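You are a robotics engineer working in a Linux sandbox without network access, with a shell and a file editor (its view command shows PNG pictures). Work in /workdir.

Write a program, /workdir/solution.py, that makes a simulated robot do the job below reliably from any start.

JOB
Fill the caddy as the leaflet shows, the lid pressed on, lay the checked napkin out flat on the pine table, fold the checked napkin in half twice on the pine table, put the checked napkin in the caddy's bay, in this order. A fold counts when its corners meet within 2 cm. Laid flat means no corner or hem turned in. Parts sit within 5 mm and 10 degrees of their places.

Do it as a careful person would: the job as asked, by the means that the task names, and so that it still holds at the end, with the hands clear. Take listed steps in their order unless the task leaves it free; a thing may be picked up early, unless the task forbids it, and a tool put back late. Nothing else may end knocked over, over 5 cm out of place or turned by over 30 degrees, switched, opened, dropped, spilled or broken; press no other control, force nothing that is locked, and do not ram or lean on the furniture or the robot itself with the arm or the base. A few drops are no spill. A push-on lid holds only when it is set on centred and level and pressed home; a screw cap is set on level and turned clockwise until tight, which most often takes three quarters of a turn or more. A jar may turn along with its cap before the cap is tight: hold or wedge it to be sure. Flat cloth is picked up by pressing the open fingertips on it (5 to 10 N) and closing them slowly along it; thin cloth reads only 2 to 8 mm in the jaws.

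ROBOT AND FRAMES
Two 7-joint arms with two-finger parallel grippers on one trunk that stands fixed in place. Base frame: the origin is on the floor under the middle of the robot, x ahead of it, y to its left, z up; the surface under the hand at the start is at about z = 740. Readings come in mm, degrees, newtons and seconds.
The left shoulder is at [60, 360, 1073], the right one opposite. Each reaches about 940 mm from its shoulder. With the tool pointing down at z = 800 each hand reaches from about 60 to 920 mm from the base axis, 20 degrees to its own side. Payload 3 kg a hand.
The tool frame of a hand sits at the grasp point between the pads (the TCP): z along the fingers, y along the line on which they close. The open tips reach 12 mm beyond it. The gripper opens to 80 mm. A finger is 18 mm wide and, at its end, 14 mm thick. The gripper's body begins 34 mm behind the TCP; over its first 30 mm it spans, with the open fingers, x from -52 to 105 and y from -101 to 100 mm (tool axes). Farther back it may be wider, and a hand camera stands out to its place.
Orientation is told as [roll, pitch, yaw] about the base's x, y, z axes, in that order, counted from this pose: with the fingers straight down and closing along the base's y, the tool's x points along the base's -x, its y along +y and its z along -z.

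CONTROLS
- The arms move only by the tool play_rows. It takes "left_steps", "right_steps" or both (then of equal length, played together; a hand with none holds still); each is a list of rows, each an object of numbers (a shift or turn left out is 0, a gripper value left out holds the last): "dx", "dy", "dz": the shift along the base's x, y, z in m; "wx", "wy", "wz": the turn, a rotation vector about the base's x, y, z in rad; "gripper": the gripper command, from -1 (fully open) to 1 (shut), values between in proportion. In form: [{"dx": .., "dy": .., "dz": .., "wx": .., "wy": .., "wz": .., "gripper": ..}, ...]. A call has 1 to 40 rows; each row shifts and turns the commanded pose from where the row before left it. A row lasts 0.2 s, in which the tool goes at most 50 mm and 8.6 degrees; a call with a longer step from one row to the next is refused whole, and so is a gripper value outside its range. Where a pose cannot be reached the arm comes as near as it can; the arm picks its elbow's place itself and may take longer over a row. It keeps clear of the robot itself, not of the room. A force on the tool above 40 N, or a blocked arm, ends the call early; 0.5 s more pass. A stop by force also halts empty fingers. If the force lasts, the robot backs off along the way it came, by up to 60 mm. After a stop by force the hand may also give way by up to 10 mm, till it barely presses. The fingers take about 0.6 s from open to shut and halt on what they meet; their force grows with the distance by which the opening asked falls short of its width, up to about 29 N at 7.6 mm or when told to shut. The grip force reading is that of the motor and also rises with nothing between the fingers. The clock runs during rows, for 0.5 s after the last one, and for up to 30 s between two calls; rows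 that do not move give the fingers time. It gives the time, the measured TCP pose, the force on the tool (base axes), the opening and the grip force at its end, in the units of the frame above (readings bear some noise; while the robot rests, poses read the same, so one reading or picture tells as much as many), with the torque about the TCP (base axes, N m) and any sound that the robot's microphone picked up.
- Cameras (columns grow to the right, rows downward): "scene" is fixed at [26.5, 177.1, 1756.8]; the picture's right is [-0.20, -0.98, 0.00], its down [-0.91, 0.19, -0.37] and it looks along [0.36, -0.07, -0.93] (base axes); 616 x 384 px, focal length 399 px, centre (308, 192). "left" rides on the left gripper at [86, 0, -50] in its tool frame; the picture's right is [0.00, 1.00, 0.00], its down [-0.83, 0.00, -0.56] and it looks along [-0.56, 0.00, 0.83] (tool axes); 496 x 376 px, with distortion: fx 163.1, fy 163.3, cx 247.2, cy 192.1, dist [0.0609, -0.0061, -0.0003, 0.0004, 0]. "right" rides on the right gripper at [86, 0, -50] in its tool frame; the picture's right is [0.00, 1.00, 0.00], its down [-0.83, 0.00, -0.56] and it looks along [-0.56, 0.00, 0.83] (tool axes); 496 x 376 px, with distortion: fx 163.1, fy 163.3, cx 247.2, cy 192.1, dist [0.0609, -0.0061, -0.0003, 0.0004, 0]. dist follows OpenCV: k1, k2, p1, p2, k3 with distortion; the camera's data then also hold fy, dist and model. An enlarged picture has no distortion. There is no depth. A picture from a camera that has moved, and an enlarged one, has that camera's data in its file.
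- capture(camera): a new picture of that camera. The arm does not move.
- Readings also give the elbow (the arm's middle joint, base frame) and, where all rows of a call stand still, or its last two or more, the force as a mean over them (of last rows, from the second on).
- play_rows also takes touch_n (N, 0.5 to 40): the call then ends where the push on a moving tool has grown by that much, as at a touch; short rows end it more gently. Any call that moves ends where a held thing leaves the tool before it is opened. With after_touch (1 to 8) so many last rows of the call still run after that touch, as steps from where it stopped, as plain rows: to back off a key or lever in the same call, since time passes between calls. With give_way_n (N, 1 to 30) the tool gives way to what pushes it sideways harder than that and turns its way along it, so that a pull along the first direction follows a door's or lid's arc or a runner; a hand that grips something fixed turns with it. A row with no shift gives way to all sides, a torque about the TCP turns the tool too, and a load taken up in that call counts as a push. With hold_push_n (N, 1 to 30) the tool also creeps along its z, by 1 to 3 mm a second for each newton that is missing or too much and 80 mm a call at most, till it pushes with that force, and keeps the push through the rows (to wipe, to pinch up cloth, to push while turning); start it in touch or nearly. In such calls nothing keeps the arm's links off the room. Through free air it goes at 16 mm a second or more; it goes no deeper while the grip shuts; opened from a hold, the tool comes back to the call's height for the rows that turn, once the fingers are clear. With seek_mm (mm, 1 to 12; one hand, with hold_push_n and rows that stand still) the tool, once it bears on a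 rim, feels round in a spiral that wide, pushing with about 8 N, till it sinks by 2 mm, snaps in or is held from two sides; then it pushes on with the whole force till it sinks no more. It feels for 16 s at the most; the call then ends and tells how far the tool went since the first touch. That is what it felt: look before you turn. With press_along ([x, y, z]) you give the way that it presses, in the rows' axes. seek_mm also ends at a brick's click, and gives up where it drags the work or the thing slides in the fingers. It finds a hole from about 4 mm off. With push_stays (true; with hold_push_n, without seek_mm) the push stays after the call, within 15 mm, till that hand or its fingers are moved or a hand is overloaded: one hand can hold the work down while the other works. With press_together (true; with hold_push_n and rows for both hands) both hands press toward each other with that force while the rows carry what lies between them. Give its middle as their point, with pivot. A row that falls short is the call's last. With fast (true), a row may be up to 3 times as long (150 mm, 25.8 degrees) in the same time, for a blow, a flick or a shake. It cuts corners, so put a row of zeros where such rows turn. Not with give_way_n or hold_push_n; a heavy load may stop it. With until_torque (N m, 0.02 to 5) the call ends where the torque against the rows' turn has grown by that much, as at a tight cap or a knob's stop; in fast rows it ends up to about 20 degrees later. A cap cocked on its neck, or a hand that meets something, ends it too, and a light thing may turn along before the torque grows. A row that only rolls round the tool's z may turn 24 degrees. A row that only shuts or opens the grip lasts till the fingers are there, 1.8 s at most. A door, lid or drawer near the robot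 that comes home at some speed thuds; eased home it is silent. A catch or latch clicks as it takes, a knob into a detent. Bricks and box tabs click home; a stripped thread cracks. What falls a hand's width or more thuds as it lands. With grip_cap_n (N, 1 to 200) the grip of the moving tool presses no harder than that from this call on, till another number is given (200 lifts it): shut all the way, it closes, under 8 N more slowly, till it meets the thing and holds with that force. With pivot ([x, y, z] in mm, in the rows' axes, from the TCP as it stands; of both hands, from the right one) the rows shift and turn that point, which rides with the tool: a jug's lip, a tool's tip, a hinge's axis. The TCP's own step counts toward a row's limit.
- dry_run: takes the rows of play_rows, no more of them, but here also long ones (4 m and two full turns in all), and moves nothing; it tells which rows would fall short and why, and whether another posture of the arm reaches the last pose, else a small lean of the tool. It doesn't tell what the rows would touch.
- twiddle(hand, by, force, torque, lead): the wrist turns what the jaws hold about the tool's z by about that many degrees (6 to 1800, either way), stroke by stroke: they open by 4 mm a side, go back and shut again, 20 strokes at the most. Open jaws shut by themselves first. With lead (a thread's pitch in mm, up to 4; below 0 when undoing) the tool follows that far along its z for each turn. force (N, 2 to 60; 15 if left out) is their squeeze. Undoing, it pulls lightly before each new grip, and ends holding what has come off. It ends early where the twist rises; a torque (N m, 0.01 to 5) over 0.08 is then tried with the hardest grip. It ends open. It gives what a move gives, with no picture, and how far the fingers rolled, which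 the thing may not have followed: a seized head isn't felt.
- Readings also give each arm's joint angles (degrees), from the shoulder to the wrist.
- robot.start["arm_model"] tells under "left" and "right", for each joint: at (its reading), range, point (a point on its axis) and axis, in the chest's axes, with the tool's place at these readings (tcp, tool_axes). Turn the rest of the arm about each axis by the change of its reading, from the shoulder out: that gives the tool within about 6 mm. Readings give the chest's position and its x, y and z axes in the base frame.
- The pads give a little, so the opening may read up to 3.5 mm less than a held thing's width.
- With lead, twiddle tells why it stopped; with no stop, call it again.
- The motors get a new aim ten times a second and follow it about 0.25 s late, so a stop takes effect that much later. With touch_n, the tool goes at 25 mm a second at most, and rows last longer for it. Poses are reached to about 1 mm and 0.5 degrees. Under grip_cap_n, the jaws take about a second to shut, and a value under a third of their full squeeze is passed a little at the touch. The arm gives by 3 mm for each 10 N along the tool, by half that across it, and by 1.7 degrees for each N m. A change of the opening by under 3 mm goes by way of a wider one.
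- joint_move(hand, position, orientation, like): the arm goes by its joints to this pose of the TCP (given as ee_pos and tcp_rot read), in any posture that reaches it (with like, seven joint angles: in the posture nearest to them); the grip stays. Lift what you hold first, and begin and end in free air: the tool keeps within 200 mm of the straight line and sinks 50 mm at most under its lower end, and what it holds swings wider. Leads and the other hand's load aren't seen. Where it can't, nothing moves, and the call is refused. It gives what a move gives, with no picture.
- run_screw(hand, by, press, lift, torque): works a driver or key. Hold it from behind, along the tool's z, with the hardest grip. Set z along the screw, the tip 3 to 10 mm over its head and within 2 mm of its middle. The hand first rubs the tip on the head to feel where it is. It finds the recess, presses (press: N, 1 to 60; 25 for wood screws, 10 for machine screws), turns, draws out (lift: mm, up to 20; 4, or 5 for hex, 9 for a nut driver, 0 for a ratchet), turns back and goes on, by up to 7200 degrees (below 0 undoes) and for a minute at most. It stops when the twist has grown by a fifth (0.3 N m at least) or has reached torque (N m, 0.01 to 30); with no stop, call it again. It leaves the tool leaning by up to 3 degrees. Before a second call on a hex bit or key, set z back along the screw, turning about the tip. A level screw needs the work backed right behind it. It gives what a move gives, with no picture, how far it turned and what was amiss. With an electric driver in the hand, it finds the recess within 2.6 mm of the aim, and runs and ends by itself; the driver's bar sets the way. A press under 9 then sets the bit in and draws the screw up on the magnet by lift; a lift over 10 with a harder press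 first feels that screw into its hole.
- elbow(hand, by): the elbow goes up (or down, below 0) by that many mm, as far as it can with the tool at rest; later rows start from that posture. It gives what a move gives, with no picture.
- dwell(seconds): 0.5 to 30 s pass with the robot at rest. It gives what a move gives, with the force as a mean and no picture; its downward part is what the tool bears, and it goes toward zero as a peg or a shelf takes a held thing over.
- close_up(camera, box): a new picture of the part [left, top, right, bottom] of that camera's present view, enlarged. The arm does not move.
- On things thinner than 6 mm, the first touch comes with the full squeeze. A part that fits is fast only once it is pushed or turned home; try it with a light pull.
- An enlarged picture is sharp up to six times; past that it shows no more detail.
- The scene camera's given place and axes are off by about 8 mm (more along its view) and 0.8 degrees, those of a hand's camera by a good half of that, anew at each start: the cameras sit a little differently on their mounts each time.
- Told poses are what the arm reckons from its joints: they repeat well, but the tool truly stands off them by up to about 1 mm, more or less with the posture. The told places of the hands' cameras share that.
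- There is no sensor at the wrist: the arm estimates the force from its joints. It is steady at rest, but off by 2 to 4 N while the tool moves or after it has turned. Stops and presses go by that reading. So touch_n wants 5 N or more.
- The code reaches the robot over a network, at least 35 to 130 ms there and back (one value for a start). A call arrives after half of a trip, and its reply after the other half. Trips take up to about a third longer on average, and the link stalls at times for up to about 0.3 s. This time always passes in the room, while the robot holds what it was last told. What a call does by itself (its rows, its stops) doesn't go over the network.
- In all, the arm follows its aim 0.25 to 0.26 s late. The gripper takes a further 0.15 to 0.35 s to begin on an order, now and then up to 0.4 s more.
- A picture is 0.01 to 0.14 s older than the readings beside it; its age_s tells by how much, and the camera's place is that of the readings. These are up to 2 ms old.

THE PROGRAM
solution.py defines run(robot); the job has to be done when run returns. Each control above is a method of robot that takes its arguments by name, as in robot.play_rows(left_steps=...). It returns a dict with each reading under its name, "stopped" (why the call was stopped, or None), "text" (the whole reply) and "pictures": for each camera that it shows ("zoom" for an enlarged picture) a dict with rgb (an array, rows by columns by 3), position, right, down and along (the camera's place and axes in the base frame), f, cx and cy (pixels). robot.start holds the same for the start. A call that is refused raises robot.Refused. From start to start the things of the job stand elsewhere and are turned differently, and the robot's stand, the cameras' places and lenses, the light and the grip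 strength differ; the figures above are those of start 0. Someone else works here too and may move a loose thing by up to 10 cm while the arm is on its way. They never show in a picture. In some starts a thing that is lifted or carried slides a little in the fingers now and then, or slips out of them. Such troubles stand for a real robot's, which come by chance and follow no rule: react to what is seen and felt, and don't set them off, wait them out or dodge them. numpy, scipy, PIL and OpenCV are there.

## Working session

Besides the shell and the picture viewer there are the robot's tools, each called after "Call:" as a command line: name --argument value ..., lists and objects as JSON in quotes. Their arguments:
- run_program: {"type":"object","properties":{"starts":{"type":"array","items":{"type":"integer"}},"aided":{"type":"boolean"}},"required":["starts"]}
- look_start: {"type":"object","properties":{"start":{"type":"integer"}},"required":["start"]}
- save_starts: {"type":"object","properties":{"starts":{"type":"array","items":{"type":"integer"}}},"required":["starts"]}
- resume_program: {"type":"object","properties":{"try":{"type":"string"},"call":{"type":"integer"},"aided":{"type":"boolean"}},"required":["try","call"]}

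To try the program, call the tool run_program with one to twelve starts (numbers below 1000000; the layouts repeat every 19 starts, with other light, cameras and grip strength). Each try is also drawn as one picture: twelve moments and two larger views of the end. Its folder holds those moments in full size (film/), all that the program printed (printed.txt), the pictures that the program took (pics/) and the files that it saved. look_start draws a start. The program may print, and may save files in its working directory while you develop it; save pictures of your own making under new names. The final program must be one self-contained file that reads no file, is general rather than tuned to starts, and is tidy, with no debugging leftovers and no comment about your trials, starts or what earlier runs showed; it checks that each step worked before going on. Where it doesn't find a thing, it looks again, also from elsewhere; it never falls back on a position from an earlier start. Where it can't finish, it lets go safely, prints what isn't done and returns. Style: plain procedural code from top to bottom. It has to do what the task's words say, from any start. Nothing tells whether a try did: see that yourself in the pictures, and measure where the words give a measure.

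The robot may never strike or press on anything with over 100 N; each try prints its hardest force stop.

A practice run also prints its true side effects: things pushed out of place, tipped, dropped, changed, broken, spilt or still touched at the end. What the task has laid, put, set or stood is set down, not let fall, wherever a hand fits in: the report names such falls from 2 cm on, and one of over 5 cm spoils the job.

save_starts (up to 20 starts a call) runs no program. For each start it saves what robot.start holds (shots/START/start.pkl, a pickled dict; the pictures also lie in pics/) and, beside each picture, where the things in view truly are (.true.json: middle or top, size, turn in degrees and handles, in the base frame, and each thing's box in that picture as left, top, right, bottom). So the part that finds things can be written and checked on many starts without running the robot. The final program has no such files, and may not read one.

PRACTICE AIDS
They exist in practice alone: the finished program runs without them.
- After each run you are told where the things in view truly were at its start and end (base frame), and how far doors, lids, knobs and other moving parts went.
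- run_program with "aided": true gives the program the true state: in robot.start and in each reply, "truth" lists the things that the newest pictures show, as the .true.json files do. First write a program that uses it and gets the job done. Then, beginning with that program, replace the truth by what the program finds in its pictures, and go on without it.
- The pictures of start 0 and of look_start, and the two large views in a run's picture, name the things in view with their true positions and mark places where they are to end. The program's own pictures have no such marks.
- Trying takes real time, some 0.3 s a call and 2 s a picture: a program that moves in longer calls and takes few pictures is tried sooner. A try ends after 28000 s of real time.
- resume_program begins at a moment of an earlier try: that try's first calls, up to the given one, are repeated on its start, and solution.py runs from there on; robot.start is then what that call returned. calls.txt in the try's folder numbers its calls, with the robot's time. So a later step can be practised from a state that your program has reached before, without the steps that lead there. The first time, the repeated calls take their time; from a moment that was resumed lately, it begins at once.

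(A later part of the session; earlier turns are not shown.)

```bash
cd /workdir; cat f/60_fill.py
```

```text
# ---------------------------------------------------------------- filling the caddy

PARTS = (*SHAKERS, 'pot', 'lid')
WELL_FLOOR = TABLE + 6
LID_OVERLAP = 8.0
GRIP_HEIGHT = dict.fromkeys(SHAKERS, 50.0) | {'pot': 37.0, 'lid': 27.0}
GRIP_WIDTH = dict.fromkeys(SHAKERS, 32.0) | {'pot': 42.0, 'lid': 15.0}


def wells_middle():
    return at_height(from_frame([WELLS['pot'][0], 0.0], state['caddy']), WELL_TOP)


def free_wells():
    return tuple(name for name in WELLS if name not in state['placed'])


def seat(name):
    """Where the part's base belongs."""
    if name == 'lid':
        return seat('pot') + (HEIGHT['pot'] - LID_OVERLAP) * UP
    return at_height(from_frame(WELLS[name][:2], state['caddy']), WELL_FLOOR)


def known_parts():
    return state['loose'] | {name: (seat(name), UP) for name in state['placed']}


def find_caddy(hand):
    """Look for the caddy from above, from one place after another."""
    for eye in ((460, -110, 1100), (460, 130, 1100), (460, -330, 1100), (640, -110, 1110)):
        turned = tool(0 if hand == 'right' else -40, 20 if eye[0] < 600 else 0)
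        go(way_to(hand, eye - turned @ CAMERA_ON_TOOL, turned))
        caddy, match = spot_caddy(wide_view(hand), free_wells())
        log('spot caddy', caddy, match)  #D
        if match > 0.38:
            state['caddy'] = caddy
            return
    raise GiveUp('the caddy was not found')


def calibrate(hand):
    """See the wells from three sides, and fit both the caddy's place and how the camera sits on its mount."""
    make_room_for(hand)
    sides = {'right': ((-55, 330, 22), (10, 170, 12), (95, 220, 25)), 'left': ((-45, 330, 32), (5, 220, 35), (55, 260, 40))}
    for attempt in range(3):
        if attempt or 'caddy' not in state:
            find_caddy(hand)
        middle, views = wells_middle(), []
        for swing, distance, slant in sides[hand]:
            go(way_to(hand, *viewpoint(hand, middle, bearing(hand, middle) + swing, distance, slant), 80))
            views.append(close_view(hand, middle, 125))
        guesses = [spot_caddy(view, free_wells(), state['caddy'])[0] for view in views]
        caddy, share = fit_caddy(views, guesses, free_wells(), calibrate=True)
        log('calibrated', hand, caddy, share, state['mount'][hand])  #D
        keep('cal', views=views)  #D
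        if share > 0.4:
            state['caddy'], state['wood'][hand] = caddy, wood_colour(views, caddy)
            return
        state['mount'][hand] = np.zeros(6)
    raise GiveUp(f'the {hand} camera could not be set right on the caddy')


def confirm_caddy(hand, guess):
    """Refine the caddy's place from where the hand is; tells whether it is about there."""
    view = close_view(hand, at_height(from_frame([WELLS['pot'][0], 0.0], guess), WELL_TOP), 130)
    caddy, share = fit_caddy([view], [guess], free_wells())
    log('confirm', caddy - state['caddy'], share)  #D
    keep('re', views=[view])  #D
    if share > 0.3:
        state['caddy'] = caddy
    return share > 0.3


def refind_caddy(hand):
    """Look at the caddy from above, and find it anew if it has been moved."""
    for swing in (0, 40, -40):
        middle = (at_height(state['caddy'], WELL_TOP) + wells_middle()) / 2
        go(way_to(hand, *viewpoint(hand, middle, bearing(hand, middle) + swing, 330, 22), clear=TABLE + 160))
        if confirm_caddy(hand, state['caddy']) or confirm_caddy(hand, spot_caddy(wide_view(hand), free_wells(), state['caddy'])[0]):
            return
    raise GiveUp('the caddy was not found again')


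def survey(thorough, shun):
    """Find the parts that are not yet in the caddy, from a row of places, or two rows if thorough."""
    hand, views = 'right', []
    make_room_for(hand)
    if thorough:
        refind_caddy(hand)
    middle = state['caddy'][:2]
    for reach_out, pitch in ((60, 5), (-160, 15))[not thorough:]:
        for side in sorted((-190, 0, 190), key=lambda side: side * (middle[1] - position(hand)[1])):
            eye = np.array([max(middle[0] + reach_out, 340), middle[1] + side, 1080])
            go(way_to(hand, eye - tool(0, pitch) @ CAMERA_ON_TOOL, tool(0, pitch), 80))
            views += [as_view(call('close_up', camera=hand, box=box)['pictures']['zoom'], hand)
                      for box in ([0, 20, 290, 240], [206, 20, 496, 240])]
    keep('survey', views=views)  #D
    state['survey'] = views
    state['loose'] = spot_parts(views, [name for name in PARTS if name not in state['placed']], middle,
                                [seat(name) for name in state['placed']] + shun)
    for name, pose in state['loose'].items(): log('survey', name, *pose)  #D


def is_part(views, name, base, axis, least, sunk=0.0):
    """Whether the views show this part at this pose, rather than nothing or another shaker."""
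    scores = {other: part_scores(views, other, base[None], axis[None], 2.0, sunk)[0]
              for other in (SHAKERS if name in SHAKERS else [name])}
    log('   is', name, np.array(list(scores.values())))  #D
    return scores[name] > max(least, max(scores.values()) - 0.1) and base[2] > TABLE - 5


def inspect(hand, name, base, axis):
    """Look at a part closely from two sides; gives the views and the part's pose."""
    middle, views = middle_of(name, base, axis), []
    facing, now = bearing(hand, middle), heading(orientation(hand)[:, 1]) - 90
    for swing in sorted((-40, 40), key=lambda swing: abs(wrap(facing + swing - now))):
        go(way_to(hand, *viewpoint(hand, middle, facing + swing, 215, 33), 80))
        views.append(close_view(hand, middle, 62))
    fits = part_candidates(views, name, floor_grid(middle[:2] - 48, middle[:2] + 49, 4.0))
    base, axis, _ = max(fits + [fit_part(views, name, base, axis, 5.0, 1.5)],
                        key=lambda fit: fit[2] - 0.003 * np.linalg.norm(middle_of(name, *fit[:2]) - middle))
    base, axis, _ = fit_part(views, name, base, axis, 2.5, 0.6)
    log('inspect', name, base, axis, _)  #D
    keep('insp', views=views, name=name, base=base, axis=axis)  #D
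    return views, base, axis


def hand_points(gap):
    """Points on the fingers, and points under the gripper's body, in the tool's axes."""
    fingers = [(x, side * (gap / 2 + out * (14 + (12 - z) / 4)), z)
               for x in (-9, 0, 9) for side in (-1, 1) for out in (0, 0.5, 1) for z in (12, 0, -12, -24)]
    body = [(x, y, z) for x in np.linspace(-52, 105, 12) for y in np.linspace(-101, 101, 15) for z in (-34, -64)]
    return np.array(fingers), np.array(body)


def clearance(points, ignore=()):
    """The least distance from these points to the table, the caddy and the parts."""
    local = to_frame(points, state['caddy'])
    wall = np.abs((np.abs(local - BAY) - 107.5).max(1)) - 3.5
    block = np.maximum((np.abs(local) - CADDY_HALF).max(1), local[:, 0] + 75)
    gaps = [points[:, 2] - TABLE, np.maximum(wall, points[:, 2] - TABLE - 30), np.maximum(block, points[:, 2] - WELL_TOP)]
    for name, (base, axis) in known_parts().items():
        if name not in ignore:
            rise = (points - base) @ axis
            away = np.linalg.norm(points - base - rise[:, None] * axis, axis=1)
            gaps.append(np.maximum(away - CYLINDER[name][0], np.abs(rise - HEIGHT[name] / 2) - HEIGHT[name] / 2))
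    return np.min(gaps)


def cloth_under(points):
    """The share of these places that the survey shows covered by the napkin's red checks."""
    layers = [(view, *sample(view, project(view, at_height(points, TABLE + 20)[None]))) for view in state['survey']]
    return min((likeness(colour, view['hand'])['red'].mean() for view, colour, inside in layers if inside.all()), default=0.0)


def grip_point(name, base, axis, turned):
    """Where the tool takes the part; one that lies is taken a little above its axis."""
    return base + GRIP_HEIGHT[name] * axis - turned[:, 2] * (4 if axis[2] < 0.6 else 0)


def holds_for(hand, name, base, axis, lean=None):
    """Clear ways to hold the part at this pose, the easiest first: (cost, place, orientation).

    The lean is the angle between the tool and the part's axis, about the line on which the fingers close;
    it is given for a part that is already held."""
    leans = [lean] if lean is not None else (75, 70, 80) if axis[2] < 0.6 else (0, 10, -10, 20, -20)
    along_axis = Rotation.align_vectors([axis], [UP])[0].as_matrix()
    fingers, body = hand_points(GRIP_WIDTH[name] + (22 if lean is None else 10))
    holds = []
    for angle in leans:
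        for yaw in range(0, 360, 5 if axis[2] < 0.6 else 10):
            turned = along_axis @ tool(yaw, angle)
            place = grip_point(name, base, axis, turned)
            spots = place + np.concatenate([fingers, body]) @ turned.T
            room = clearance(spots, {name})
            if room > 1 and turned[2, 2] < -0.15:
                ease = abs(wrap(heading(turned[:, 1]) - 90 - bearing(hand, place)))
                holds.append((2 * reach_strain(hand, place, turned) + 1.5 * abs(angle - leans[0]) + 0.1 * ease
                              + 4 * max(0, 12 - room) + 60 * cloth_under(spots[:len(fingers)]), place, turned))
    return sorted((hold for hold in holds if hold[0] < 200), key=lambda hold: hold[0])


def reachable_hold(hand, holds):
    for cost, place, turned in holds[:40]:
        if in_reach(way_to(hand, place + 70 * UP, turned) + [{hand: (place - 4 * UP,)}]):
            log('   hold', hand, cost, turned[:, 2])  #D
            return turned
    return None


def hands_for(name):
    """The hands that have a clear hold on the part: the right one first, unless the left has it clearly easier."""
    holds = {hand: holds_for(hand, name, *state['loose'][name]) for hand in HANDS}
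    return sorted((hand for hand in HANDS if holds[hand]), key=lambda hand: holds[hand][0][0] + 20 * (hand == 'left'))


def grips(hand, name):
    return abs(opening(hand) - GRIP_WIDTH[name] + 0.5) < 4


def pick_part(hand, name):
    """Take the part from where it was seen; tells whether the hand holds it."""
    make_room_for(hand)
    views, base, axis = inspect(hand, name, *state['loose'].pop(name))
    turned = reachable_hold(hand, holds_for(hand, name, base, axis)) if is_part(views, name, base, axis, 0.45) else None
    if turned is None:
        return False
    gap, back = GRIP_WIDTH[name] + 22, -turned[:, 2]
    if not travel(hand, grip_point(name, base, axis, turned) + 48 * back, turned, 80):
        return False
    views.append(close_view(hand, middle_of(name, base, axis), 50))
    keep('fin', views=views, name=name, base=base, axis=axis)  #D
    log('   still', part_scores(views[-1:], name, base[None], axis[None], 2.5)[0])  #D
    if part_scores(views[-1:], name, base[None], axis[None], 2.5)[0] < 0.35:
        return False
    base, axis, _ = fit_pose(views, name, base, axis, 1.5, 0.0 if axis[2] > 0.9999 else 2.0, 0.6)
    log('final', name, base, axis, _)  #D
    state['near'] = min(state['near'], middle_of(name, base, axis)[0])
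    place = grip_point(name, base, axis, turned)
    go([{hand: (None, None, gap)}, {hand: (place + 28 * back, turned)}], step=12)
    move(hand, place, turned, touch_n=8)
    if np.linalg.norm(position(hand) - place) < 6:
        set_gap([hand], 0)
        if grips(hand, name):
            state['held'] = ((base - position(hand)) @ orientation(hand) * [1, 0, 1], unit(axis @ orientation(hand) * [1, 0, 1]))
            return True
        set_gap([hand], gap)
    move(hand, position(hand) + 60 * back, step=20)
    return False


def check_grip(hand, name):
    """See whether the held part has slid in the fingers, and if so note where it is now."""
    place, turned = position(hand), orientation(hand)
    base, axis = state['held']
    view = close_view(hand, place + turned @ middle_of(name, base, axis), 55)
    view.update(told=((view['told'][0] - place) @ turned, view['told'][1] @ turned), floor=-np.inf)
    before = part_scores([view], name, base[None], axis[None], 1.5)[0]
    base, axis, score = fit_pose([view], name, base, axis, np.array([2.0, 0.3, 5.0]), np.array([0.0, 4.0, 0.0]), 0.8)
    log('grip', name, before, score, base - state['held'][0], axis - state['held'][1])  #D
    keep('held', views=[view], name=name)  #D
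    if score > before + 0.08 and np.linalg.norm(base - state['held'][0]) > 4:
        state['held'] = (base, axis)


def carry_height(name, start, end):
    """How high the held part's base must be to pass over all that lies between two places."""
    way = np.linspace(start[:2], end[:2], 30)
    tops = [base[2] + HEIGHT[other] for other, (base, _) in known_parts().items()
            if np.linalg.norm(way - base[:2], axis=1).min() < 65]
    return max(tops + [TABLE + 30]) + 12


def carry(hand, name, target):
    """Bring the held part, upright, over the target; gives the tool's orientation there, or None."""
    lean = np.degrees(np.arctan2(state['held'][1][0], -state['held'][1][2]))
    turned = reachable_hold(hand, holds_for(hand, name, target, UP, lean)) if grips(hand, name) else None
    if turned is None:
        return None
    slant = max(abs(lean), np.degrees(np.arccos(min(1.0, -orientation(hand)[2, 2]))))
    height = carry_height(name, position(hand), target) + GRIP_HEIGHT[name] + 1.2 * max(0, slant - 15)
    arrived = (move(hand, at_height(position(hand), max(height, position(hand)[2])), step=20)
               and go(way_to(hand, at_height(target - turned @ state['held'][0], height), turned, clear=height), step=30))
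    return turned if arrived and grips(hand, name) else None


def lower_part(hand, name, target, turned, depth):
    """Lower the held part onto the target, which lies this deep in its hole; tells whether it got there."""
    place = target - turned @ state['held'][0]
    move(hand, place + (depth + 14) * UP, turned, step=20)
    move(hand, place + (depth + 13) * UP, turned)
    move(hand, place - 8 * UP, turned, touch_n=7)
    if depth and grips(hand, name) and position(hand)[2] > place[2] + 3.5 and 'snap' not in state['reading']['text']:
        call('play_rows', **{hand + '_steps': [row()] * 5}, press_along=[0, 0, -1], seek_mm=4, hold_push_n=25 if name == 'lid' else 10)
    log('lowered', name, position(hand) - place)  #D
    if grips(hand, name) and position(hand)[2] < place[2] + (6 if depth > LID_OVERLAP else 14):
        return True
    move(hand, position(hand) + 30 * UP, step=15)
    return False


def let_go(hand, name):
    set_gap([hand], GRIP_WIDTH[name] + 10)
    clear = position(hand) - 45 * orientation(hand)[:, 2]
    go([{hand: (clear,)}, {hand: (clear + 25 * UP, None, 80)}], step=20)


def seat_part(hand, name):
    """Carry the held part to its seat, set it in and let go; tells whether that was done."""
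    for _ in range(3):
        turned = carry(hand, name, seat(name))
        if turned is None:
            return False
        if not confirm_caddy(hand, state['caddy']):
            refind_caddy(hand)
            continue
        if name != 'lid':
            check_grip(hand, name)
        if lower_part(hand, name, seat(name), turned, LID_OVERLAP if name == 'lid' else WELL_TOP - WELL_FLOOR):
            let_go(hand, name)
            return True
    return False


def stand_aside(hand, name):
    """Stand the held part in the bay or beside the caddy, from where it can be taken afresh."""
    spots = [at_height(from_frame(BAY + (10, side), state['caddy']), WELL_FLOOR) for side in (0, 60, -60)]
    spots += [at_height(state['caddy'][:2] + way, TABLE) for way in ((0, -220), (200, 0))]
    for spot in spots:
        if all(np.linalg.norm((base - spot)[:2]) > 55 for base, _ in known_parts().values()):
            turned = carry(hand, name, spot)
            if turned is not None and lower_part(hand, name, spot, turned, 0):
                state['loose'][name] = (spot, UP)
                return let_go(hand, name)
    if grips(hand, name):
        raise GiveUp(f'no place was found for the {name}')


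def press_lid(hand):
    """Press on the knob with shut fingers; tells whether the lid then stands as low as when it is home."""
    home = seat('lid') + (HEIGHT['lid'] + 12) * UP
    turned = reachable_hold(hand, holds_for(hand, 'lid', seat('lid'), UP))
    if turned is None or not go([{hand: (home + 30 * UP, turned, 0)}, {hand: (home + 18 * UP,)}], step=20):
        return False
    if not move(hand, home - 6 * UP, touch_n=6) or state['reading']['stopped']:
        call('play_rows', **{hand + '_steps': [row()] * 8}, press_along=[0, 0, -1], hold_push_n=25)
    height = position(hand)[2] - home[2]
    log('lid height', height)  #D
    go([{hand: (home + 40 * UP,)}, {hand: (home + 70 * UP, None, 80)}], step=20)
    return abs(height) < 3.5


def sits_right(hand, name):
    """Whether the part is seen upright in its well, from where the hand is or else from two sides."""
    sunk = WELL_TOP - WELL_FLOOR
    return (is_part([close_view(hand, seat(name) + 0.7 * HEIGHT[name] * UP, 50)], name, seat(name), UP, 0.45, sunk)
            or is_part(inspect(hand, name, seat(name), UP)[0], name, seat(name), UP, 0.4, sunk))


def clear_round(name):
    """Move the nearest other loose part out of the gripper's way."""
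    others = [other for other in state['loose'] if other != name and hands_for(other)]
    if others:
        other = min(others, key=lambda other: np.linalg.norm(state['loose'][other][0] - grip_point(name, *state['loose'][name], FINGERS_DOWN)))
        hand = hands_for(other)[0]
        if pick_part(hand, other):
            stand_aside(hand, other)


def fill_caddy():
    state['near'] = state['caddy'][0] - 190
    for name in PARTS:
        shun = []
        for attempt in range(8):
            if name not in state['loose']:
                survey(attempt > 1, shun if attempt % 2 == 0 else [])
            last_seen = middle_of(name, *state['loose'].setdefault(name, (seat(name), UP)))
            hands = hands_for(name)
            if not hands:
                clear_round(name)
                continue
            hand = hands[attempt // 3 % len(hands)]
            if not pick_part(hand, name):
                shun = [last_seen]
            elif not seat_part(hand, name):
                stand_aside(hand, name)
            elif press_lid(hand) if name == 'lid' else sits_right(hand, name):
                state['placed'].append(name)
                break
        else:
            raise GiveUp(f'the {name} is not in its place in the caddy')
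```

```bash
cd /workdir; cat f/70_cloth_vis.py f/80_napkin.py f/85_begin.py f/90_main.py
```

```text
# ---------------------------------------------------------------- finding the napkin

NAPKIN = 320.0
CHECK = NAPKIN / 14
CLOTH_TOP = TABLE + 1.5


def disc(radius):
    return cv2.getStructuringElement(cv2.MORPH_ELLIPSE, (2 * radius + 1, 2 * radius + 1))


def napkin_map(view, middle, half, in_bay=False):
    """The napkin as seen from above, in cells of 1 mm, or None: its mask, its outline and how red it is."""
    low = np.round(middle[:2]) - half
    grid = floor_grid(low, low + 2 * half, 1.0)
    pixels = project(view, at_height(grid, CLOTH_TOP + 7 * in_bay))
    colour, seen = sample(view, pixels)
    for z in (TABLE + 30,) if in_bay else (TABLE, TABLE + 30, TABLE + 70):
        local = to_frame(on_plane(view, pixels, z), state['caddy'])
        if in_bay:
            seen &= np.abs(local - BAY).max(-1) < 125
        else:
            seen &= (np.abs(local) - CADDY_HALF).max(-1) > 2 if z < TABLE + 50 else np.abs(local - WELLS['chili'][:2]).max(-1) > 22
    red, yellow = tints(colour)
    checks = cv2.morphologyEx((seen & (red - yellow > 0.45)).astype(np.uint8), cv2.MORPH_OPEN, disc(1))
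    around = seen & (cv2.dilate(checks, disc(22)) == 0) & (cv2.dilate(checks, disc(50)) > 0)
    within = (cv2.morphologyEx(checks, cv2.MORPH_CLOSE, disc(10)) > 0) & (cv2.dilate(checks, disc(2)) == 0)
    if within.sum() < 300 or around.sum() < 300:
        return None
    pale = yellow < (np.median(yellow[around]) + np.median(yellow[within])) / 2
    mask = seen & (pale | (red - yellow > 0.3)) & (cv2.dilate(checks, disc(24)) > 0)
    mask = cv2.morphologyEx(cv2.morphologyEx(mask.astype(np.uint8), cv2.MORPH_CLOSE, disc(1)), cv2.MORPH_OPEN, disc(2))
    outline = max(cv2.findContours(mask, cv2.RETR_EXTERNAL, cv2.CHAIN_APPROX_NONE)[0], key=cv2.contourArea)
    mask = cv2.drawContours(np.zeros_like(mask), [outline], -1, 1, -1)
    return {'low': low, 'mask': mask.astype(np.float32), 'outline': outline[:, 0, ::-1] + low, 'redness': red,
            'eye': camera_pose(view)[0], 'middle': grid[mask > 0].mean(0), 'area': cv2.contourArea(outline),
            'whole': bool(cv2.erode(seen.astype(np.uint8), disc(3), borderValue=0)[mask > 0].all())}


def map_values(cloth, layer, points):
    cells = (points - cloth['low'])[..., ::-1].astype(np.float32)
    return cv2.remap(cloth[layer], cells.reshape(len(cells), -1, 2), None, cv2.INTER_LINEAR).reshape(points.shape[:-1])


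def corner_scores(cloth, frames):
    """How much each frame (x, y, turn of the diagonal, skew, two stretches) looks like a true corner, from 0 to 1.

    A true corner has two straight hems, and checks that begin at them. Also tells whether they begin with a red
    stripe, going along the clockwise hem and along the other."""
    ways = [frames[:, 4 + k, None] * toward(frames[:, 2] + side * (45 + frames[:, 3])).T for k, side in enumerate((-1, 1))]

    def values(layer, spots):
        return map_values(cloth, layer, frames[:, None, :2] + spots[:, :1] * ways[0][:, None] + spots[:, 1:] * ways[1][:, None])

    squares = floor_grid((0, 0), (4, 4), 1).reshape(-1, 2)
    squares = np.repeat(squares[squares.sum(1) < 5], 4, 0)
    redness = values('redness', (squares + np.resize([[0.25, 0.25], [0.25, 0.75], [0.75, 0.25], [0.75, 0.75]], squares.shape)) * CHECK / 2)
    redness = (redness - redness.mean(1, keepdims=True)) / (redness.std(1, keepdims=True) + 0.02)
    stripes = np.array([[0, 0], [0, 1], [1, 0], [1, 1]])
    dyed = ((squares + stripes[:, None]) % 2).sum(-1)
    pattern = np.array([0.0, 0.2, 1.0])[dyed]
    pattern = (pattern - pattern.mean(1, keepdims=True)) / pattern.std(1, keepdims=True)
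    match = redness @ pattern.T / len(squares)
    along = np.arange(3.0, 40.0, 3.0)
    hem = lambda off: np.concatenate([np.c_[along, 0 * along + off], np.c_[0 * along + off, along]])
    edges = (values('mask', hem(2.5)) - values('mask', hem(-2.5))).reshape(len(frames), 2, -1).mean(2)
    return np.maximum(match.max(1), 0) * np.sqrt(np.maximum(edges, 0).prod(1)), stripes[match.argmax(1)]


def fit_corner(cloth, tip, inward):
    random = np.random.default_rng(1)
    mean, spread = np.array([*tip, inward, 0, 1, 1]), np.array([4, 4, 8, 4, 0.05, 0.05])
    for _ in range(9):
        frames = mean + spread * random.normal(size=(250, 6))
        scores, _ = corner_scores(cloth, frames)
        scores -= 0.0005 * frames[:, 3] ** 2 + 2 * ((frames[:, 4:] - 1) ** 2).sum(1)
        best = frames[np.argsort(-scores)[:20]]
        mean, spread = best.mean(0), 0.3 * spread + 0.8 * best.std(0)
    score, dyed = corner_scores(cloth, mean[None])
    return {'tip': mean[:2], 'inward': mean[2], 'score': score[0], 'dyed': dyed[0], 'frame': mean}


def outline_corners(cloth):
    """The outline's sharp bends, each fitted as a corner, the truest first."""
    points, arm = cloth['outline'].astype(float), 22
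    ahead, behind = np.roll(points, -arm, 0) - points, np.roll(points, arm, 0) - points
    ahead, behind = (way / np.maximum(np.linalg.norm(way, axis=1, keepdims=True), 1) for way in (ahead, behind))
    inward = ahead + behind
    sharp = (ahead * behind).sum(1) - 2 * (map_values(cloth, 'mask', (points + 6 * inward)[:, None])[:, 0] < 0.5)
    corners = []
    while sharp.max() > -0.72 and len(corners) < 12:
        best = np.argmax(sharp)
        corners.append(fit_corner(cloth, points[best] - 2 * unit(inward[best]), heading(inward[best])))
        sharp[np.linalg.norm(points - points[best], axis=1) < 22] = -2
    return sorted(corners, key=lambda corner: -corner['score'])


def four_sides(cloth):
    """Corners of the straight-sided figure that the outline follows: near right, near left, far left, far right."""
    points = cloth['outline'].astype(np.float32)
    centre, _, angle = cv2.minAreaRect(points)
    local = (points - centre) @ np.array([toward(wrap(angle, 90)), toward(wrap(angle, 90) + 90)]).T
    local /= np.abs(local).max(0)
    lines = []
    for axis, sign in ((1, -1), (0, -1), (1, 1), (0, 1)):
        side = points[sign * local[:, axis] > 1.15 * np.abs(local[:, 1 - axis])]
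        dx, dy, x, y = cv2.fitLine(side if len(side) > 1 else points, cv2.DIST_L1, 0, 0.01, 0.01).ravel()
        lines.append([-dy, dx, dx * y - dy * x])
    lines = np.array(lines, float)
    return np.array([np.linalg.lstsq(lines[[k, k - 3], :2], lines[[k, k - 3], 2], rcond=None)[0] for k in range(4)])


def side_lengths(corners):
    """Near, left, far and right."""
    return np.linalg.norm(corners - np.roll(corners, -1, 0), axis=1)


def shortfalls(cloth, corners):
    """How far the cloth stays short of each of these corners."""
    return np.array([np.linalg.norm(cloth['outline'] - corner, axis=1).min() for corner in corners])


# ---------------------------------------------------------------- handling the napkin

PRESS_HEIGHT = TABLE + 11
INWARD = np.array([[1, 1], [1, -1], [-1, -1], [-1, 1]]) / np.sqrt(2)


def work_corner():
    """Where the near right corner of the spread napkin is to lie: on the table, in reach and clear of the caddy."""
    y = max(state['caddy'][1] + 215, state['first caddy'][1] + 215, *(seat(name)[1] + 140 for name in PARTS))
    inner_reach = np.sqrt(max(0, 303 ** 2 - (y + NAPKIN - 10 - SHOULDER['left'][1]) ** 2))
    return np.array([max(state['near'] + 10, SHOULDER['left'][0] + inner_reach), y])


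def look_at_napkin(middle):
    """The map of the whole napkin, from above this place or else from places round it."""
    make_room_for('left')
    searches = [middle + way for way in ((0, 250), (150, 0), (0, -250))]
    for _ in range(6):
        go(way_to('left', *viewpoint('left', at_height(middle + [30, 0], TABLE), 0, 375, 10), 80))
        view = wide_view('left')
        cloth = napkin_map(view, middle, 300)
        if cloth and cloth['whole']:
            radius = np.linalg.norm(cloth['outline'] - cloth['middle'], axis=1).max()
            view = close_view('left', at_height(cloth['middle'], TABLE), 0.9 * radius + 20)
            closer = napkin_map(view, cloth['middle'], int(radius) + 60)
            keep('look', views=[view], middle=cloth['middle']); cloth_log('look')  #D
            return closer if closer and closer['whole'] else cloth
        log('not whole', cloth and cloth['middle'])  #D
        if cloth is None and not searches:
            break
        middle = cloth['middle'] if cloth else searches.pop(0)
    raise GiveUp('the napkin was not found')


def corner_closely(hand, corner):
    """The corner as the hand's camera sees it now in an enlarged picture, or None."""
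    view = close_view(hand, at_height(corner['tip'] + 15 * toward(corner['inward']), TABLE), 55)
    cloth = napkin_map(view, corner['tip'], 90)
    keep('corner', views=[view], middle=corner['tip'])  #D
    if cloth is None:
        return None
    fits = [fit_corner(cloth, corner['tip'], corner['inward'])]
    fits += [fit for fit in outline_corners(cloth) if np.linalg.norm(fit['tip'] - corner['tip']) < 20]
    return max(fits, key=lambda fit: fit['score'])


def press_on(grips, gap):
    """Set the fingertips down on the cloth; grips maps hands to (point, orientation)."""
    arrived = go([{hand: (at_height(point, TABLE + 45), turned, gap) for hand, (point, turned) in grips.items()},
                  {hand: (at_height(point, TABLE + 20),) for hand, (point, _) in grips.items()}], step=20)
    return arrived and go([{hand: (at_height(point, PRESS_HEIGHT),) for hand, (point, _) in grips.items()}], step=4)


def pinch(grips, gap):
    """Press the open fingertips on the cloth, shut them slowly and lift a little; tells whether all hold cloth."""
    if not press_on(grips, gap):
        return False
    for _ in range(3):
        widths = np.linspace(gap, 0, max(2, int(gap // 6) + 1))[1:]
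        reply = call('play_rows', **{hand + '_steps': [row(gap=width) for width in widths] + [row()] * 2 for hand in grips})
        gap = min(opening(hand) for hand in grips)
        if not reply['stopped']:
            break
    go([{hand: (position(hand) + 15 * UP,) for hand in grips}], step=10)
    log('pinch', [opening(hand) for hand in grips])  #D
    return holds_cloth(grips)


def holds_cloth(hands):
    return all(0.9 < opening(hand) < 10 for hand in hands)


def release(hands, gap=24):
    set_gap(hands, gap)
    go([{hand: (position(hand) + 20 * UP,) for hand in hands}, {hand: (at_height(position(hand), TABLE + 110),) for hand in hands}], step=20)


def slide(hand, path):
    """Draw the shut fingertips along this path on the cloth, which they drag with them or smooth."""
    make_room_for(hand)
    turned = tool(bearing(hand, path[0]))
    if travel(hand, at_height(path[0], TABLE + 70), turned, 0) and press_on({hand: (path[0], turned)}, 0):
        go([{hand: (at_height(point, PRESS_HEIGHT),)} for point in path[1:]], step=15)
    move(hand, at_height(position(hand), TABLE + 110), step=30)


def within_reach(hand, point):
    return 298 < np.linalg.norm(point - SHOULDER[hand]) < 785


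def near_hem(cloth, corners):
    """The likeliest two corners at the ends of a hem that faces the robot, for the left and the right hand."""
    points, pairs = cloth['outline'][::8], []
    walked = np.cumsum(np.linalg.norm(points - np.roll(points, 1, 0), axis=1))
    for left in corners:
        for right in corners:
            hem = right['tip'] - left['tip']
            slants = wrap(left['inward'] - heading(hem) - 25), wrap(heading(-hem) - right['inward'] - 25)
            ends = [walked[np.argmin(np.linalg.norm(points - corner['tip'], axis=1))] for corner in (left, right)]
            length = abs(wrap(ends[1] - ends[0], walked[-1]))
            if 150 < np.linalg.norm(hem) and length < NAPKIN + 45 and hem[1] < -0.5 * abs(hem[0]) and max(np.abs(slants)) < 60:
                unlike = (left['dyed'].sum() + right['dyed'].sum()) % 2
                pairs.append((left['score'] * right['score'] + 0.1 * unlike - abs(length - NAPKIN) / 100, {'left': left, 'right': right}))
    return max(pairs, key=lambda pair: pair[0], default=(0, None))[1]


def take_corners(pair, depth=14, gap=42):
    """Pinch a corner with each hand, each after a last look; tells whether both are held."""
    grips = {}
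    for hand, corner in pair.items():
        if not travel(hand, at_height(corner['tip'], TABLE + 80), tool(corner['inward']), 80, clear=TABLE + 130):
            return False
        corner = corner_closely(hand, corner)
        log('hover', hand, corner and corner['tip'] - pair[hand]['tip'], corner and corner['score'])  #D
        if corner is None or corner['score'] < 0.45:
            return False
        grips[hand] = (corner['tip'] + depth * toward(corner['inward']), tool(corner['inward']))
    return pinch(grips, gap)


def spread(work):
    """Lift the napkin by the two held corners, draw their hem straight, and lay it down from far to near."""
    def both(x, z, half, tilt=0):
        return {hand: (np.array([work[0] + x, work[1] + NAPKIN / 2 + side * half, z]), turn((0, 1, 0), -tilt) @ tool(-45 * side))
                for hand, side in zip(HANDS, (1, -1))}

    go([{hand: (position(hand) + 60 * UP,) for hand in HANDS}, both(230, 1095, 135, 25)], step=30)
    call('play_rows', left_steps=[row([0, 2, 0])] * 12, right_steps=[row([0, -2, 0])] * 12, touch_n=6)
    half = (position('left')[1] - position('right')[1]) / 2 - 1.5
    log('half', half)  #D
    go([both(335, 1075, half, 30), both(200, 905, half, 25), both(80, 790, half), both(10, 756, half)], step=25)
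    release(HANDS)


def fold_path(start, end, landing):
    """Points on a low arch from one hem over to the other."""
    span = np.linalg.norm(end - start)
    return [at_height(start + along * (end - start), landing + height * span)
            for along, height in ((0.12, 0.14), (0.4, 0.34), (0.62, 0.3), (0.88, 0.11), (1.0, 0.0))]


def begin(robot):
    lenses = {hand: robot.start['pictures'][hand] for hand in HANDS}
    state.update(robot=robot, reading=robot.start, placed=[], loose={}, wood={}, mount={hand: np.zeros(6) for hand in HANDS},
                 lens={hand: (lens['f'], np.array([lens['cx'], lens['cy']])) for hand, lens in lenses.items()})


def run(robot):
    state.update(robot=robot, reading=robot.start, placed=[], loose={}, wood={},
                 mount={hand: np.zeros(6) for hand in HANDS})
    try:
        calibrate('right')
        calibrate('left')
        fill_caddy()
        park('right'); log('FILLED')  #D
    except GiveUp as reason:
        print('Not done:', reason)
```

```bash
cd /workdir; cat f/05_debug.py f/30_cam.py; cat x2.py; echo ------; cat x3.py; echo -----; cat rs.py; cat mk.sh cl.sh lg.sh
```

```text
import time  #D
def log(*a):  #D
    with open('log.txt', 'a') as f: print('%6.1f' % state['reading']['t'], *[str(np.round(np.array(x, float), 2).tolist()).replace(' ', '') if isinstance(x, (np.ndarray, float, np.floating)) else x for x in a], file=f)  #D
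def note(control, reply):  #D
    state['n'] = state.get('n', 0) + 1  #D
    if 'truth' in reply: state.setdefault('truth', {}).update({t['name']: t for t in reply['truth']})  #D
    if control == 'dry_run':  #D
        if any('fall short' in k for k in reply): log('   dry', reply['text'][:200].replace('\n', ' '))  #D
    elif 'left_ee_pos' in reply and control != 'close_up':  #D
        extra = {k: v for k, v in reply.items() if not k.startswith(('left_', 'right_', 'chest')) and 'joints allow' not in k and k not in ('t', 'text', 'pictures', 'truth', 'stopped')}  #D
        s = ' '.join('%s%s%s F%s g%s' % (h[0].upper(), reply[h + '_ee_pos'], reply[h + '_tcp_rot'], reply[h + '_contact_force'], reply[h + '_finger_gap']) for h in ('left', 'right') if np.abs(np.subtract(state.get('was' + h, 0), reply[h + '_ee_pos'] + [reply[h + '_finger_gap']])).max() > 0.9)  #D
        for h in ('left', 'right'): state['was' + h] = reply[h + '_ee_pos'] + [reply[h + '_finger_gap']]  #D
        log('   #%d' % state['n'], s.replace(', ', ','), (reply['stopped'] or '').split(';')[0].replace('stopped in ', '').replace('the force on the tool', 'force')[:90], extra or '', *[l for l in reply['text'].split('\n') if l.startswith('heard')])  #D
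def keep(tag, **data):  #D
    import pickle; state['kept'] = state.get('kept', 0) + 1  #D
    def slim(x): return {k: slim(v) for k, v in x.items() if k != 'colour'} if isinstance(x, dict) else [slim(v) for v in x] if isinstance(x, list) else x  #D
    pickle.dump(slim(dict(data, state={k: v for k, v in state.items() if k not in ('robot', 'reading')})), open('k%02d_%s.pkl' % (state['kept'], tag), 'wb'))  #D
def cloth_log(tag):  #D
    n = state.get('truth', {}).get('checked napkin', {})  #D
    log('TRUE', tag, str(np.array(n.get('own_corners', [])).astype(int).tolist()).replace(', ', ','), n.get('lies_open'), n.get('top_z'))  #D
# ---------------------------------------------------------------- pictures

def as_view(picture, hand):
    """A picture as logarithms of its colours, with the camera's told place."""
    colour = np.log(cv2.GaussianBlur(picture['rgb'].astype(np.float32), (0, 0), 0.7) + 8)
    return {'hand': hand, 'colour': colour, 'focus': picture['f'], 'centre': np.array([picture['cx'], picture['cy']]),
            'told': (np.array(picture['position'], float),
                     np.array([picture['right'], picture['down'], picture['along']], float)),
            'rgb': picture['rgb'],  #D
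            }


def camera_pose(view, mount=None):
    """The camera's place and axes, corrected by how it sits on its mount (a shift and a turn)."""
    mount = state['mount'][view['hand']] if mount is None else mount
    place, axes = view['told']
    return place + mount[:3] @ axes, Rotation.from_rotvec(mount[3:], degrees=True).as_matrix() @ axes


def project(view, points):
    place, axes = camera_pose(view)
    local = (np.asarray(points, float) - place) @ axes.T
    return view['centre'] + view['focus'] * local[..., :2] / np.maximum(local[..., 2:], 1.0)


def rays(view, pixels, mount=None):
    place, axes = camera_pose(view, mount)
    return place, at_height((pixels - view['centre']) / view['focus'], 1.0) @ axes


def on_plane(view, pixels, z, mount=None):
    place, way = rays(view, pixels, mount)
    return place + way * ((z - place[2]) / way[..., 2])[..., None]


def sample(view, pixels, image=None):
    """The picture's values at these pixels, and which of the pixels lie inside it."""
    image = view['colour'] if image is None else image
    grid = (pixels - 0.5).astype(np.float32).reshape(pixels.shape[0], -1, 2)
    values = cv2.remap(image, grid, None, cv2.INTER_LINEAR, borderMode=cv2.BORDER_REPLICATE)
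    inside = (pixels > 1).all(-1) & (pixels[..., 0] < image.shape[1] - 1) & (pixels[..., 1] < image.shape[0] - 1)
    return values.reshape(pixels.shape[:-1] + image.shape[2:]), inside


def floor_grid(low, high, cell):
    """Points of a map whose rows run along x and whose columns run along y."""
    return np.stack(np.meshgrid(np.arange(low[0], high[0], cell), np.arange(low[1], high[1], cell), indexing='ij'), -1)


def tints(colour):
    """How much redder than green, and how much greener than blue."""
    return colour[..., 0] - colour[..., 1], colour[..., 1] - colour[..., 2]


def ramp(value, low, high):
    """0 at low, 1 at high, and in proportion between them."""
    return np.clip((value - low) / (high - low), 0, 1)


def likeness(colour, hand):
    """How grey, red, yellow and butter-pale a colour is, each from 0 to 1, judged against the table's wood."""
    glare = ramp(colour[..., :2].min(-1), 5.49, 5.54) * ramp(colour[..., 1] - state['wood'][hand][1], 0.08, 0.16)
    colour = colour - state['wood'][hand]
    red, yellow = tints(colour)
    like = {'grey': ramp(yellow, -0.12, -0.2) * ramp(red, 0.1, 0.0), 'red': ramp(red, 0.25, 0.5),
            'yellow': ramp(yellow - 1.3 * red, 0.1, 0.2) * ramp(yellow, -0.3, -0.2)}
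    washed_out = ramp(red, -0.05, -0.12) * ramp(colour[..., 1], -0.15, 0.05)
    return like | {'pale': np.maximum(like['yellow'], washed_out) * ramp(yellow, 0.5, 0.3), 'glare': glare}


def find_edges(view, points, normals, reach, weights=(1.0, 0.0, 0.0)):
    """Pixels of the clearest colour step within reach of each point, along its normal, and the steps' heights."""
    offsets = np.arange(-reach - 1.5, reach + 1.6, 0.25)
    pixels = project(view, points[:, None] + normals[:, None] * offsets[:, None])
    colour, inside = sample(view, pixels)
    channels = np.stack([np.exp(colour).mean(-1) / np.exp(colour).mean((1, 2))[:, None], *tints(colour)], -1)
    step = np.linalg.norm((channels[:, 8:] - channels[:, :-8]) * weights, axis=-1)
    best = np.argmax(step * (1 - 0.5 * (offsets[4:-4] / (reach + 1)) ** 2), 1)
    index = np.arange(len(points))
    sound = inside.all(1) & (best > 0) & (best < step.shape[1] - 1)
    return pixels[index, best + 4], step[index, best] * sound


def wide_view(hand):
    """All that the hand's camera sees clear of the fingers."""
    return as_view(call('close_up', camera=hand, box=[80, 0, 416, 240])['pictures']['zoom'], hand)


def close_view(hand, point, radius):
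    """An enlarged picture of a ball round the point."""
    focus, centre = state['lens'][hand]
    turned = orientation(hand)
    right, down, along = (turned @ np.array([[0, 1, 0], [-0.83, 0, -0.56], [-0.56, 0, 0.83]]).T).T
    way = point - position(hand) - turned @ CAMERA_ON_TOOL
    depth = max(way @ along, 30.0)
    size = np.array([248.0, 188.0])
    half = size * np.clip(1.15 * focus * radius * np.linalg.norm(way) / depth ** 2 / 188, 0.17, 0.72)
    middle = np.clip(centre + focus * np.array([way @ right, way @ down]) / depth,
                     half, 2 * size - half)
    box = [int(value) for value in (*(middle - half), *(middle + half))]
    return as_view(call('close_up', camera=hand, box=box)['pictures']['zoom'], hand)


def viewpoint(hand, point, yaw, distance, slant):
    """A pose, in reach if there is one, from which the camera sees the point slanting so far from straight down."""
    poses = []
    for swing in (0, 15, -15, 30, -30):
        eye = point + distance * (np.cos(np.radians(slant)) * UP - np.sin(np.radians(slant)) * at_height(toward(yaw + swing), 0))
        for pitch in np.array([0, 10, -10, 20]) + 25 - slant:
            turned = tool(yaw + swing, pitch)
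            place = eye - turned @ CAMERA_ON_TOOL
            poses.append((reach_strain(hand, place, turned) + 0.01 * len(poses), place, turned))
    return min(poses, key=lambda pose: pose[0])[1:]


def layout():
    T = state['truth']; n = T['checked napkin']['centre']
    return min(IDS, key=lambda k: abs(IDS[k][0] - n[0]) + abs(IDS[k][1] - n[1]))

def report(tag, cloth):
    q = four_sides(cloth); log('QUAD', tag, q.round(), side_lengths(q).round(), shortfalls(cloth, q).round(), round(cloth['area'] / 1024))
    return q

def fold_once(q, V):
    grips, ends = {}, {}
    for hand, (a, b, c) in (('right', (0, 3, 1)), ('left', (1, 2, 0))):
        along, side = unit(q[b] - q[a]), unit(q[c] - q[a])
        if V['across']:
            p = q[a] + 10 * (along + side); R = tool(heading(along + side)); e = q[b] + 10 * side - 3 * along; gap = 42
        else:
            gap = V['bite'] + 10
            p = q[a] + 11 * side + (V['bite'] - gap / 2) * along; R = tool(heading(along) + (90 if hand == 'right' else -90)); e = q[b] + 11 * side - 3 * along
        grips[hand] = (p, R); ends[hand] = e
    for hand in HANDS: travel(hand, at_height(grips[hand][0], TABLE + 80), grips[hand][1], gap)
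    if not pinch(grips, gap): release(HANDS); return
    paths = {h: fold_path(grips[h][0], ends[h], TABLE + 26) for h in HANDS}
    spin = {h: V['spin'] * (1 if h == 'right' else -1) for h in HANDS}
    go([{h: (paths[h][k], turn((0, 1, 0), -t) @ turn(UP, spin[h] * t / 22) @ grips[h][1]) for h in HANDS} for k, t in enumerate((0, 10, 22, 22, 22))], step=20)
    release(HANDS, 20)

def fold_twice(q, V):
    make_room_for('left')
    a, b = (q[0] + q[3]) / 2, (q[1] + q[2]) / 2
    along = unit(b - a); bite = V['bite'] + 4; gap = bite + 12
    p = a + (bite - gap / 2) * along; R = tool(heading(along) - 90)
    travel('left', at_height(p, TABLE + 80), R, gap)
    if not pinch({'left': (p, R)}, gap): release(['left']); return
    go([{'left': (x,)} for x in fold_path(p, b - 3 * along, TABLE + 19)], step=20)
    release(['left'], 20)

def stow(q, V):
    a, b = (q[1] + q[2]) / 2, (q[0] + q[3]) / 2
    along = unit(b - a); bite = 30; gap = bite + 14
    p = a + (bite - gap / 2) * along; R = tool(heading(along) + 90)
    travel('left', at_height(p, TABLE + 80), R, gap)
    if not pinch({'left': (p, R)}, gap): release(['left']); return
    way = toward(90 + wrap(state['caddy'][2], 90)); bay = from_frame(BAY, state['caddy']); R = tool(heading(way) - 90)
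    go([{'left': (at_height(p + 60 * along, TABLE + 100),)}, {'left': (at_height(p + 130 * along, TABLE + 225),)},
        {'left': (at_height(bay - 70 * way, TABLE + 225), R)}, {'left': (at_height(bay - 78 * way, TABLE + 165),)},
        {'left': (at_height(bay + 0 * way, TABLE + 85),)}, {'left': (at_height(bay + 68 * way, TABLE + 26),)}], step=20)
    release(['left'], 20)
    go(way_to('left', *viewpoint('left', at_height(bay, TABLE), bearing('left', bay), 300, 10), 80))
    view = close_view('left', at_height(bay, TABLE), 140); keep('bay', views=[view], middle=bay); cloth_log('bay')

def experiment(robot):
    begin(robot)
    state['truth'] = {t['name']: t for t in robot.start['truth']}
    L = layout()
    calibrate('right'); calibrate('left'); state['first caddy'] = state['caddy']
    V = [dict(across=0, bite=16, spin=0), dict(across=0, bite=24, spin=0), dict(across=1, bite=20, spin=0)][L % 3]
    fill_caddy(); log('FILLED', L, V)
    work = work_corner(); log('work', work)
    spots = {'right': work + [110, 0], 'left': work + [15, 300]}
    middle = work + 150
    for attempt in range(5):
        cloth = look_at_napkin(middle); middle = cloth['middle']
        corners = [corner_closely('left', c) or c for c in outline_corners(cloth)[:4] if c['score'] > 0.4]
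        for c in corners: log('corner', c['tip'], c['inward'], c['score'], c['dyed'])
        pair = near_hem(cloth, [c for c in corners if c['score'] > 0.6])
        if pair is None:
            c = max(corners, key=lambda c: c['score']); p = c['tip'] + 22 * toward(c['inward'])
            slide('left', [p, np.array([max(work[0], p[0] - 100), p[1] + 150])])
        elif np.linalg.norm(pair['left']['tip'] - pair['right']['tip']) < 255 or not all(within_reach(h, pair[h]['tip']) for h in HANDS):
            side = 'left' if within_reach('right', pair['right']['tip']) and np.linalg.norm(pair['left']['tip'] - spots['left']) > 50 else 'right'
            c = pair[side]; other = pair['right' if side == 'left' else 'left']['tip']
            goal = spots[side] if np.linalg.norm(spots[side] - other) < 300 else other + 300 * unit(spots[side] - other)
            if np.linalg.norm(goal - other) < 275: goal = goal + [0, 1 if side == 'left' else -1] * np.array(290 - np.linalg.norm(goal - other))
            slide('left', [c['tip'] + 22 * toward(c['inward']), goal + 22 * toward(c['inward'])])
        elif take_corners(pair):
            spread(work); break
        else:
            release(HANDS)
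    q = report('spread', look_at_napkin(work + 160))
    if abs(side_lengths(q) - 320).max() > 40: return
    fold_once(q, V)
    q = report('fold1', look_at_napkin(work + [240, 160]))
    fold_twice(q, V)
    q = report('fold2', look_at_napkin(work + [240, 240]))
    stow(q, V)

def run(robot):
    try: experiment(robot)
    except Exception:
        import traceback; log('CRASH', traceback.format_exc()); print('CRASH')
------
def experiment(robot):
    restore_state(robot, '/workdir/runs/014_start25/' + LOOK)
    V = [dict(par=0, gap=44, inner=32, back=30), dict(par=0, gap=34, inner=44, back=40), dict(par=1, gap=40, inner=10, back=8)][variant()]
    log('FILLED', V)
    q = report('fold1', look_at_napkin(np.array([600., 235.])))
    a, b = (q[0] + q[3]) / 2, (q[1] + q[2]) / 2
    along = unit(b - a); gap = V['gap']
    p = a + (V['inner'] - (0 if V['par'] else gap / 2)) * along; R = tool(heading(along) - (180 if V['par'] else 90))
    travel('left', at_height(p, TABLE + 80), R, gap)
    pinch({'left': (p, R)}, gap)
    path = fold_path(p, b - V['back'] * along, TABLE + 19)
    go([{'left': (path[0],)}], step=20); call('close_up', camera='left', box=[110, 110, 386, 320])
    go([{'left': (x,)} for x in path[1:3]], step=20); call('close_up', camera='left', box=[60, 60, 436, 345])
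    go([{'left': (x,)} for x in path[3:]], step=20)
    release(['left'], 20)
    q = report('fold2', look_at_napkin(np.array([600., 315.])))
-----
import pickle, os
def restore_state(robot, path):
    state.update(pickle.load(open(path, 'rb'))['state']); state.update(robot=robot, reading=robot.start)
    state.setdefault('lens', {h: (163.1, np.array([247.2, 192.1])) for h in HANDS})
    for v in state.get('survey', []): v['colour'] = np.log(cv2.GaussianBlur(v['rgb'].astype(np.float32), (0, 0), 0.7) + 8)
def variant():
    for k in range(100):
        try: os.close(os.open('/workdir/cnt/%d' % k, os.O_CREAT | os.O_EXCL)); return k
        except FileExistsError: pass
def report(tag, cloth):
    q = four_sides(cloth); log('QUAD', tag, q.round(), side_lengths(q).round(), shortfalls(cloth, q).round(), round(cloth['area'] / 1024))
    return q
def run(robot):
    try: experiment(robot)
    except Exception:
        import traceback; log('CRASH', traceback.format_exc()); print('CRASH', traceback.format_exc()[-200:])
#!/bin/bash
# mk.sh [main file] : dev build;  mk.sh final : without the #D lines
cd /workdir
if [ "$1" = final ]; then cat f/[1-9]*.py | grep -v '#D$' > solution.py
else cat f/10_base.py f/05_debug.py f/[2-8]*.py ${1:-f/90_main.py} > solution.py; fi
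python3 -c "import solution" && wc -l solution.py; date
#!/bin/bash
# cl.sh run : cloth log without plain moves
sed -n '/FILLED/,$p' runs/$1/log.txt | grep -v "  dry" | awk -v all=${ALL:-0} '!/ #[0-9]+ /|| all==1 || /row [0-9]|reach/' | sed 's/ \+/ /g; s/\.0\b//g; s/{.stops so far[^}]*}//; s/\([0-9]\)\.[0-9]\+\([],]\)/\1\2/g' | cut -c1-${W:-190}
#!/bin/bash
# lg.sh run from to : compact log
awk -v a=${2:-0} -v b=${3:-99999} '$1+0>=a && $1+0<=b' runs/$1/log.txt | grep -v "  cand\|  dry" | sed 's/ \+/ /g; s/\.0\b//g' | cut -c1-${W:-170}
```

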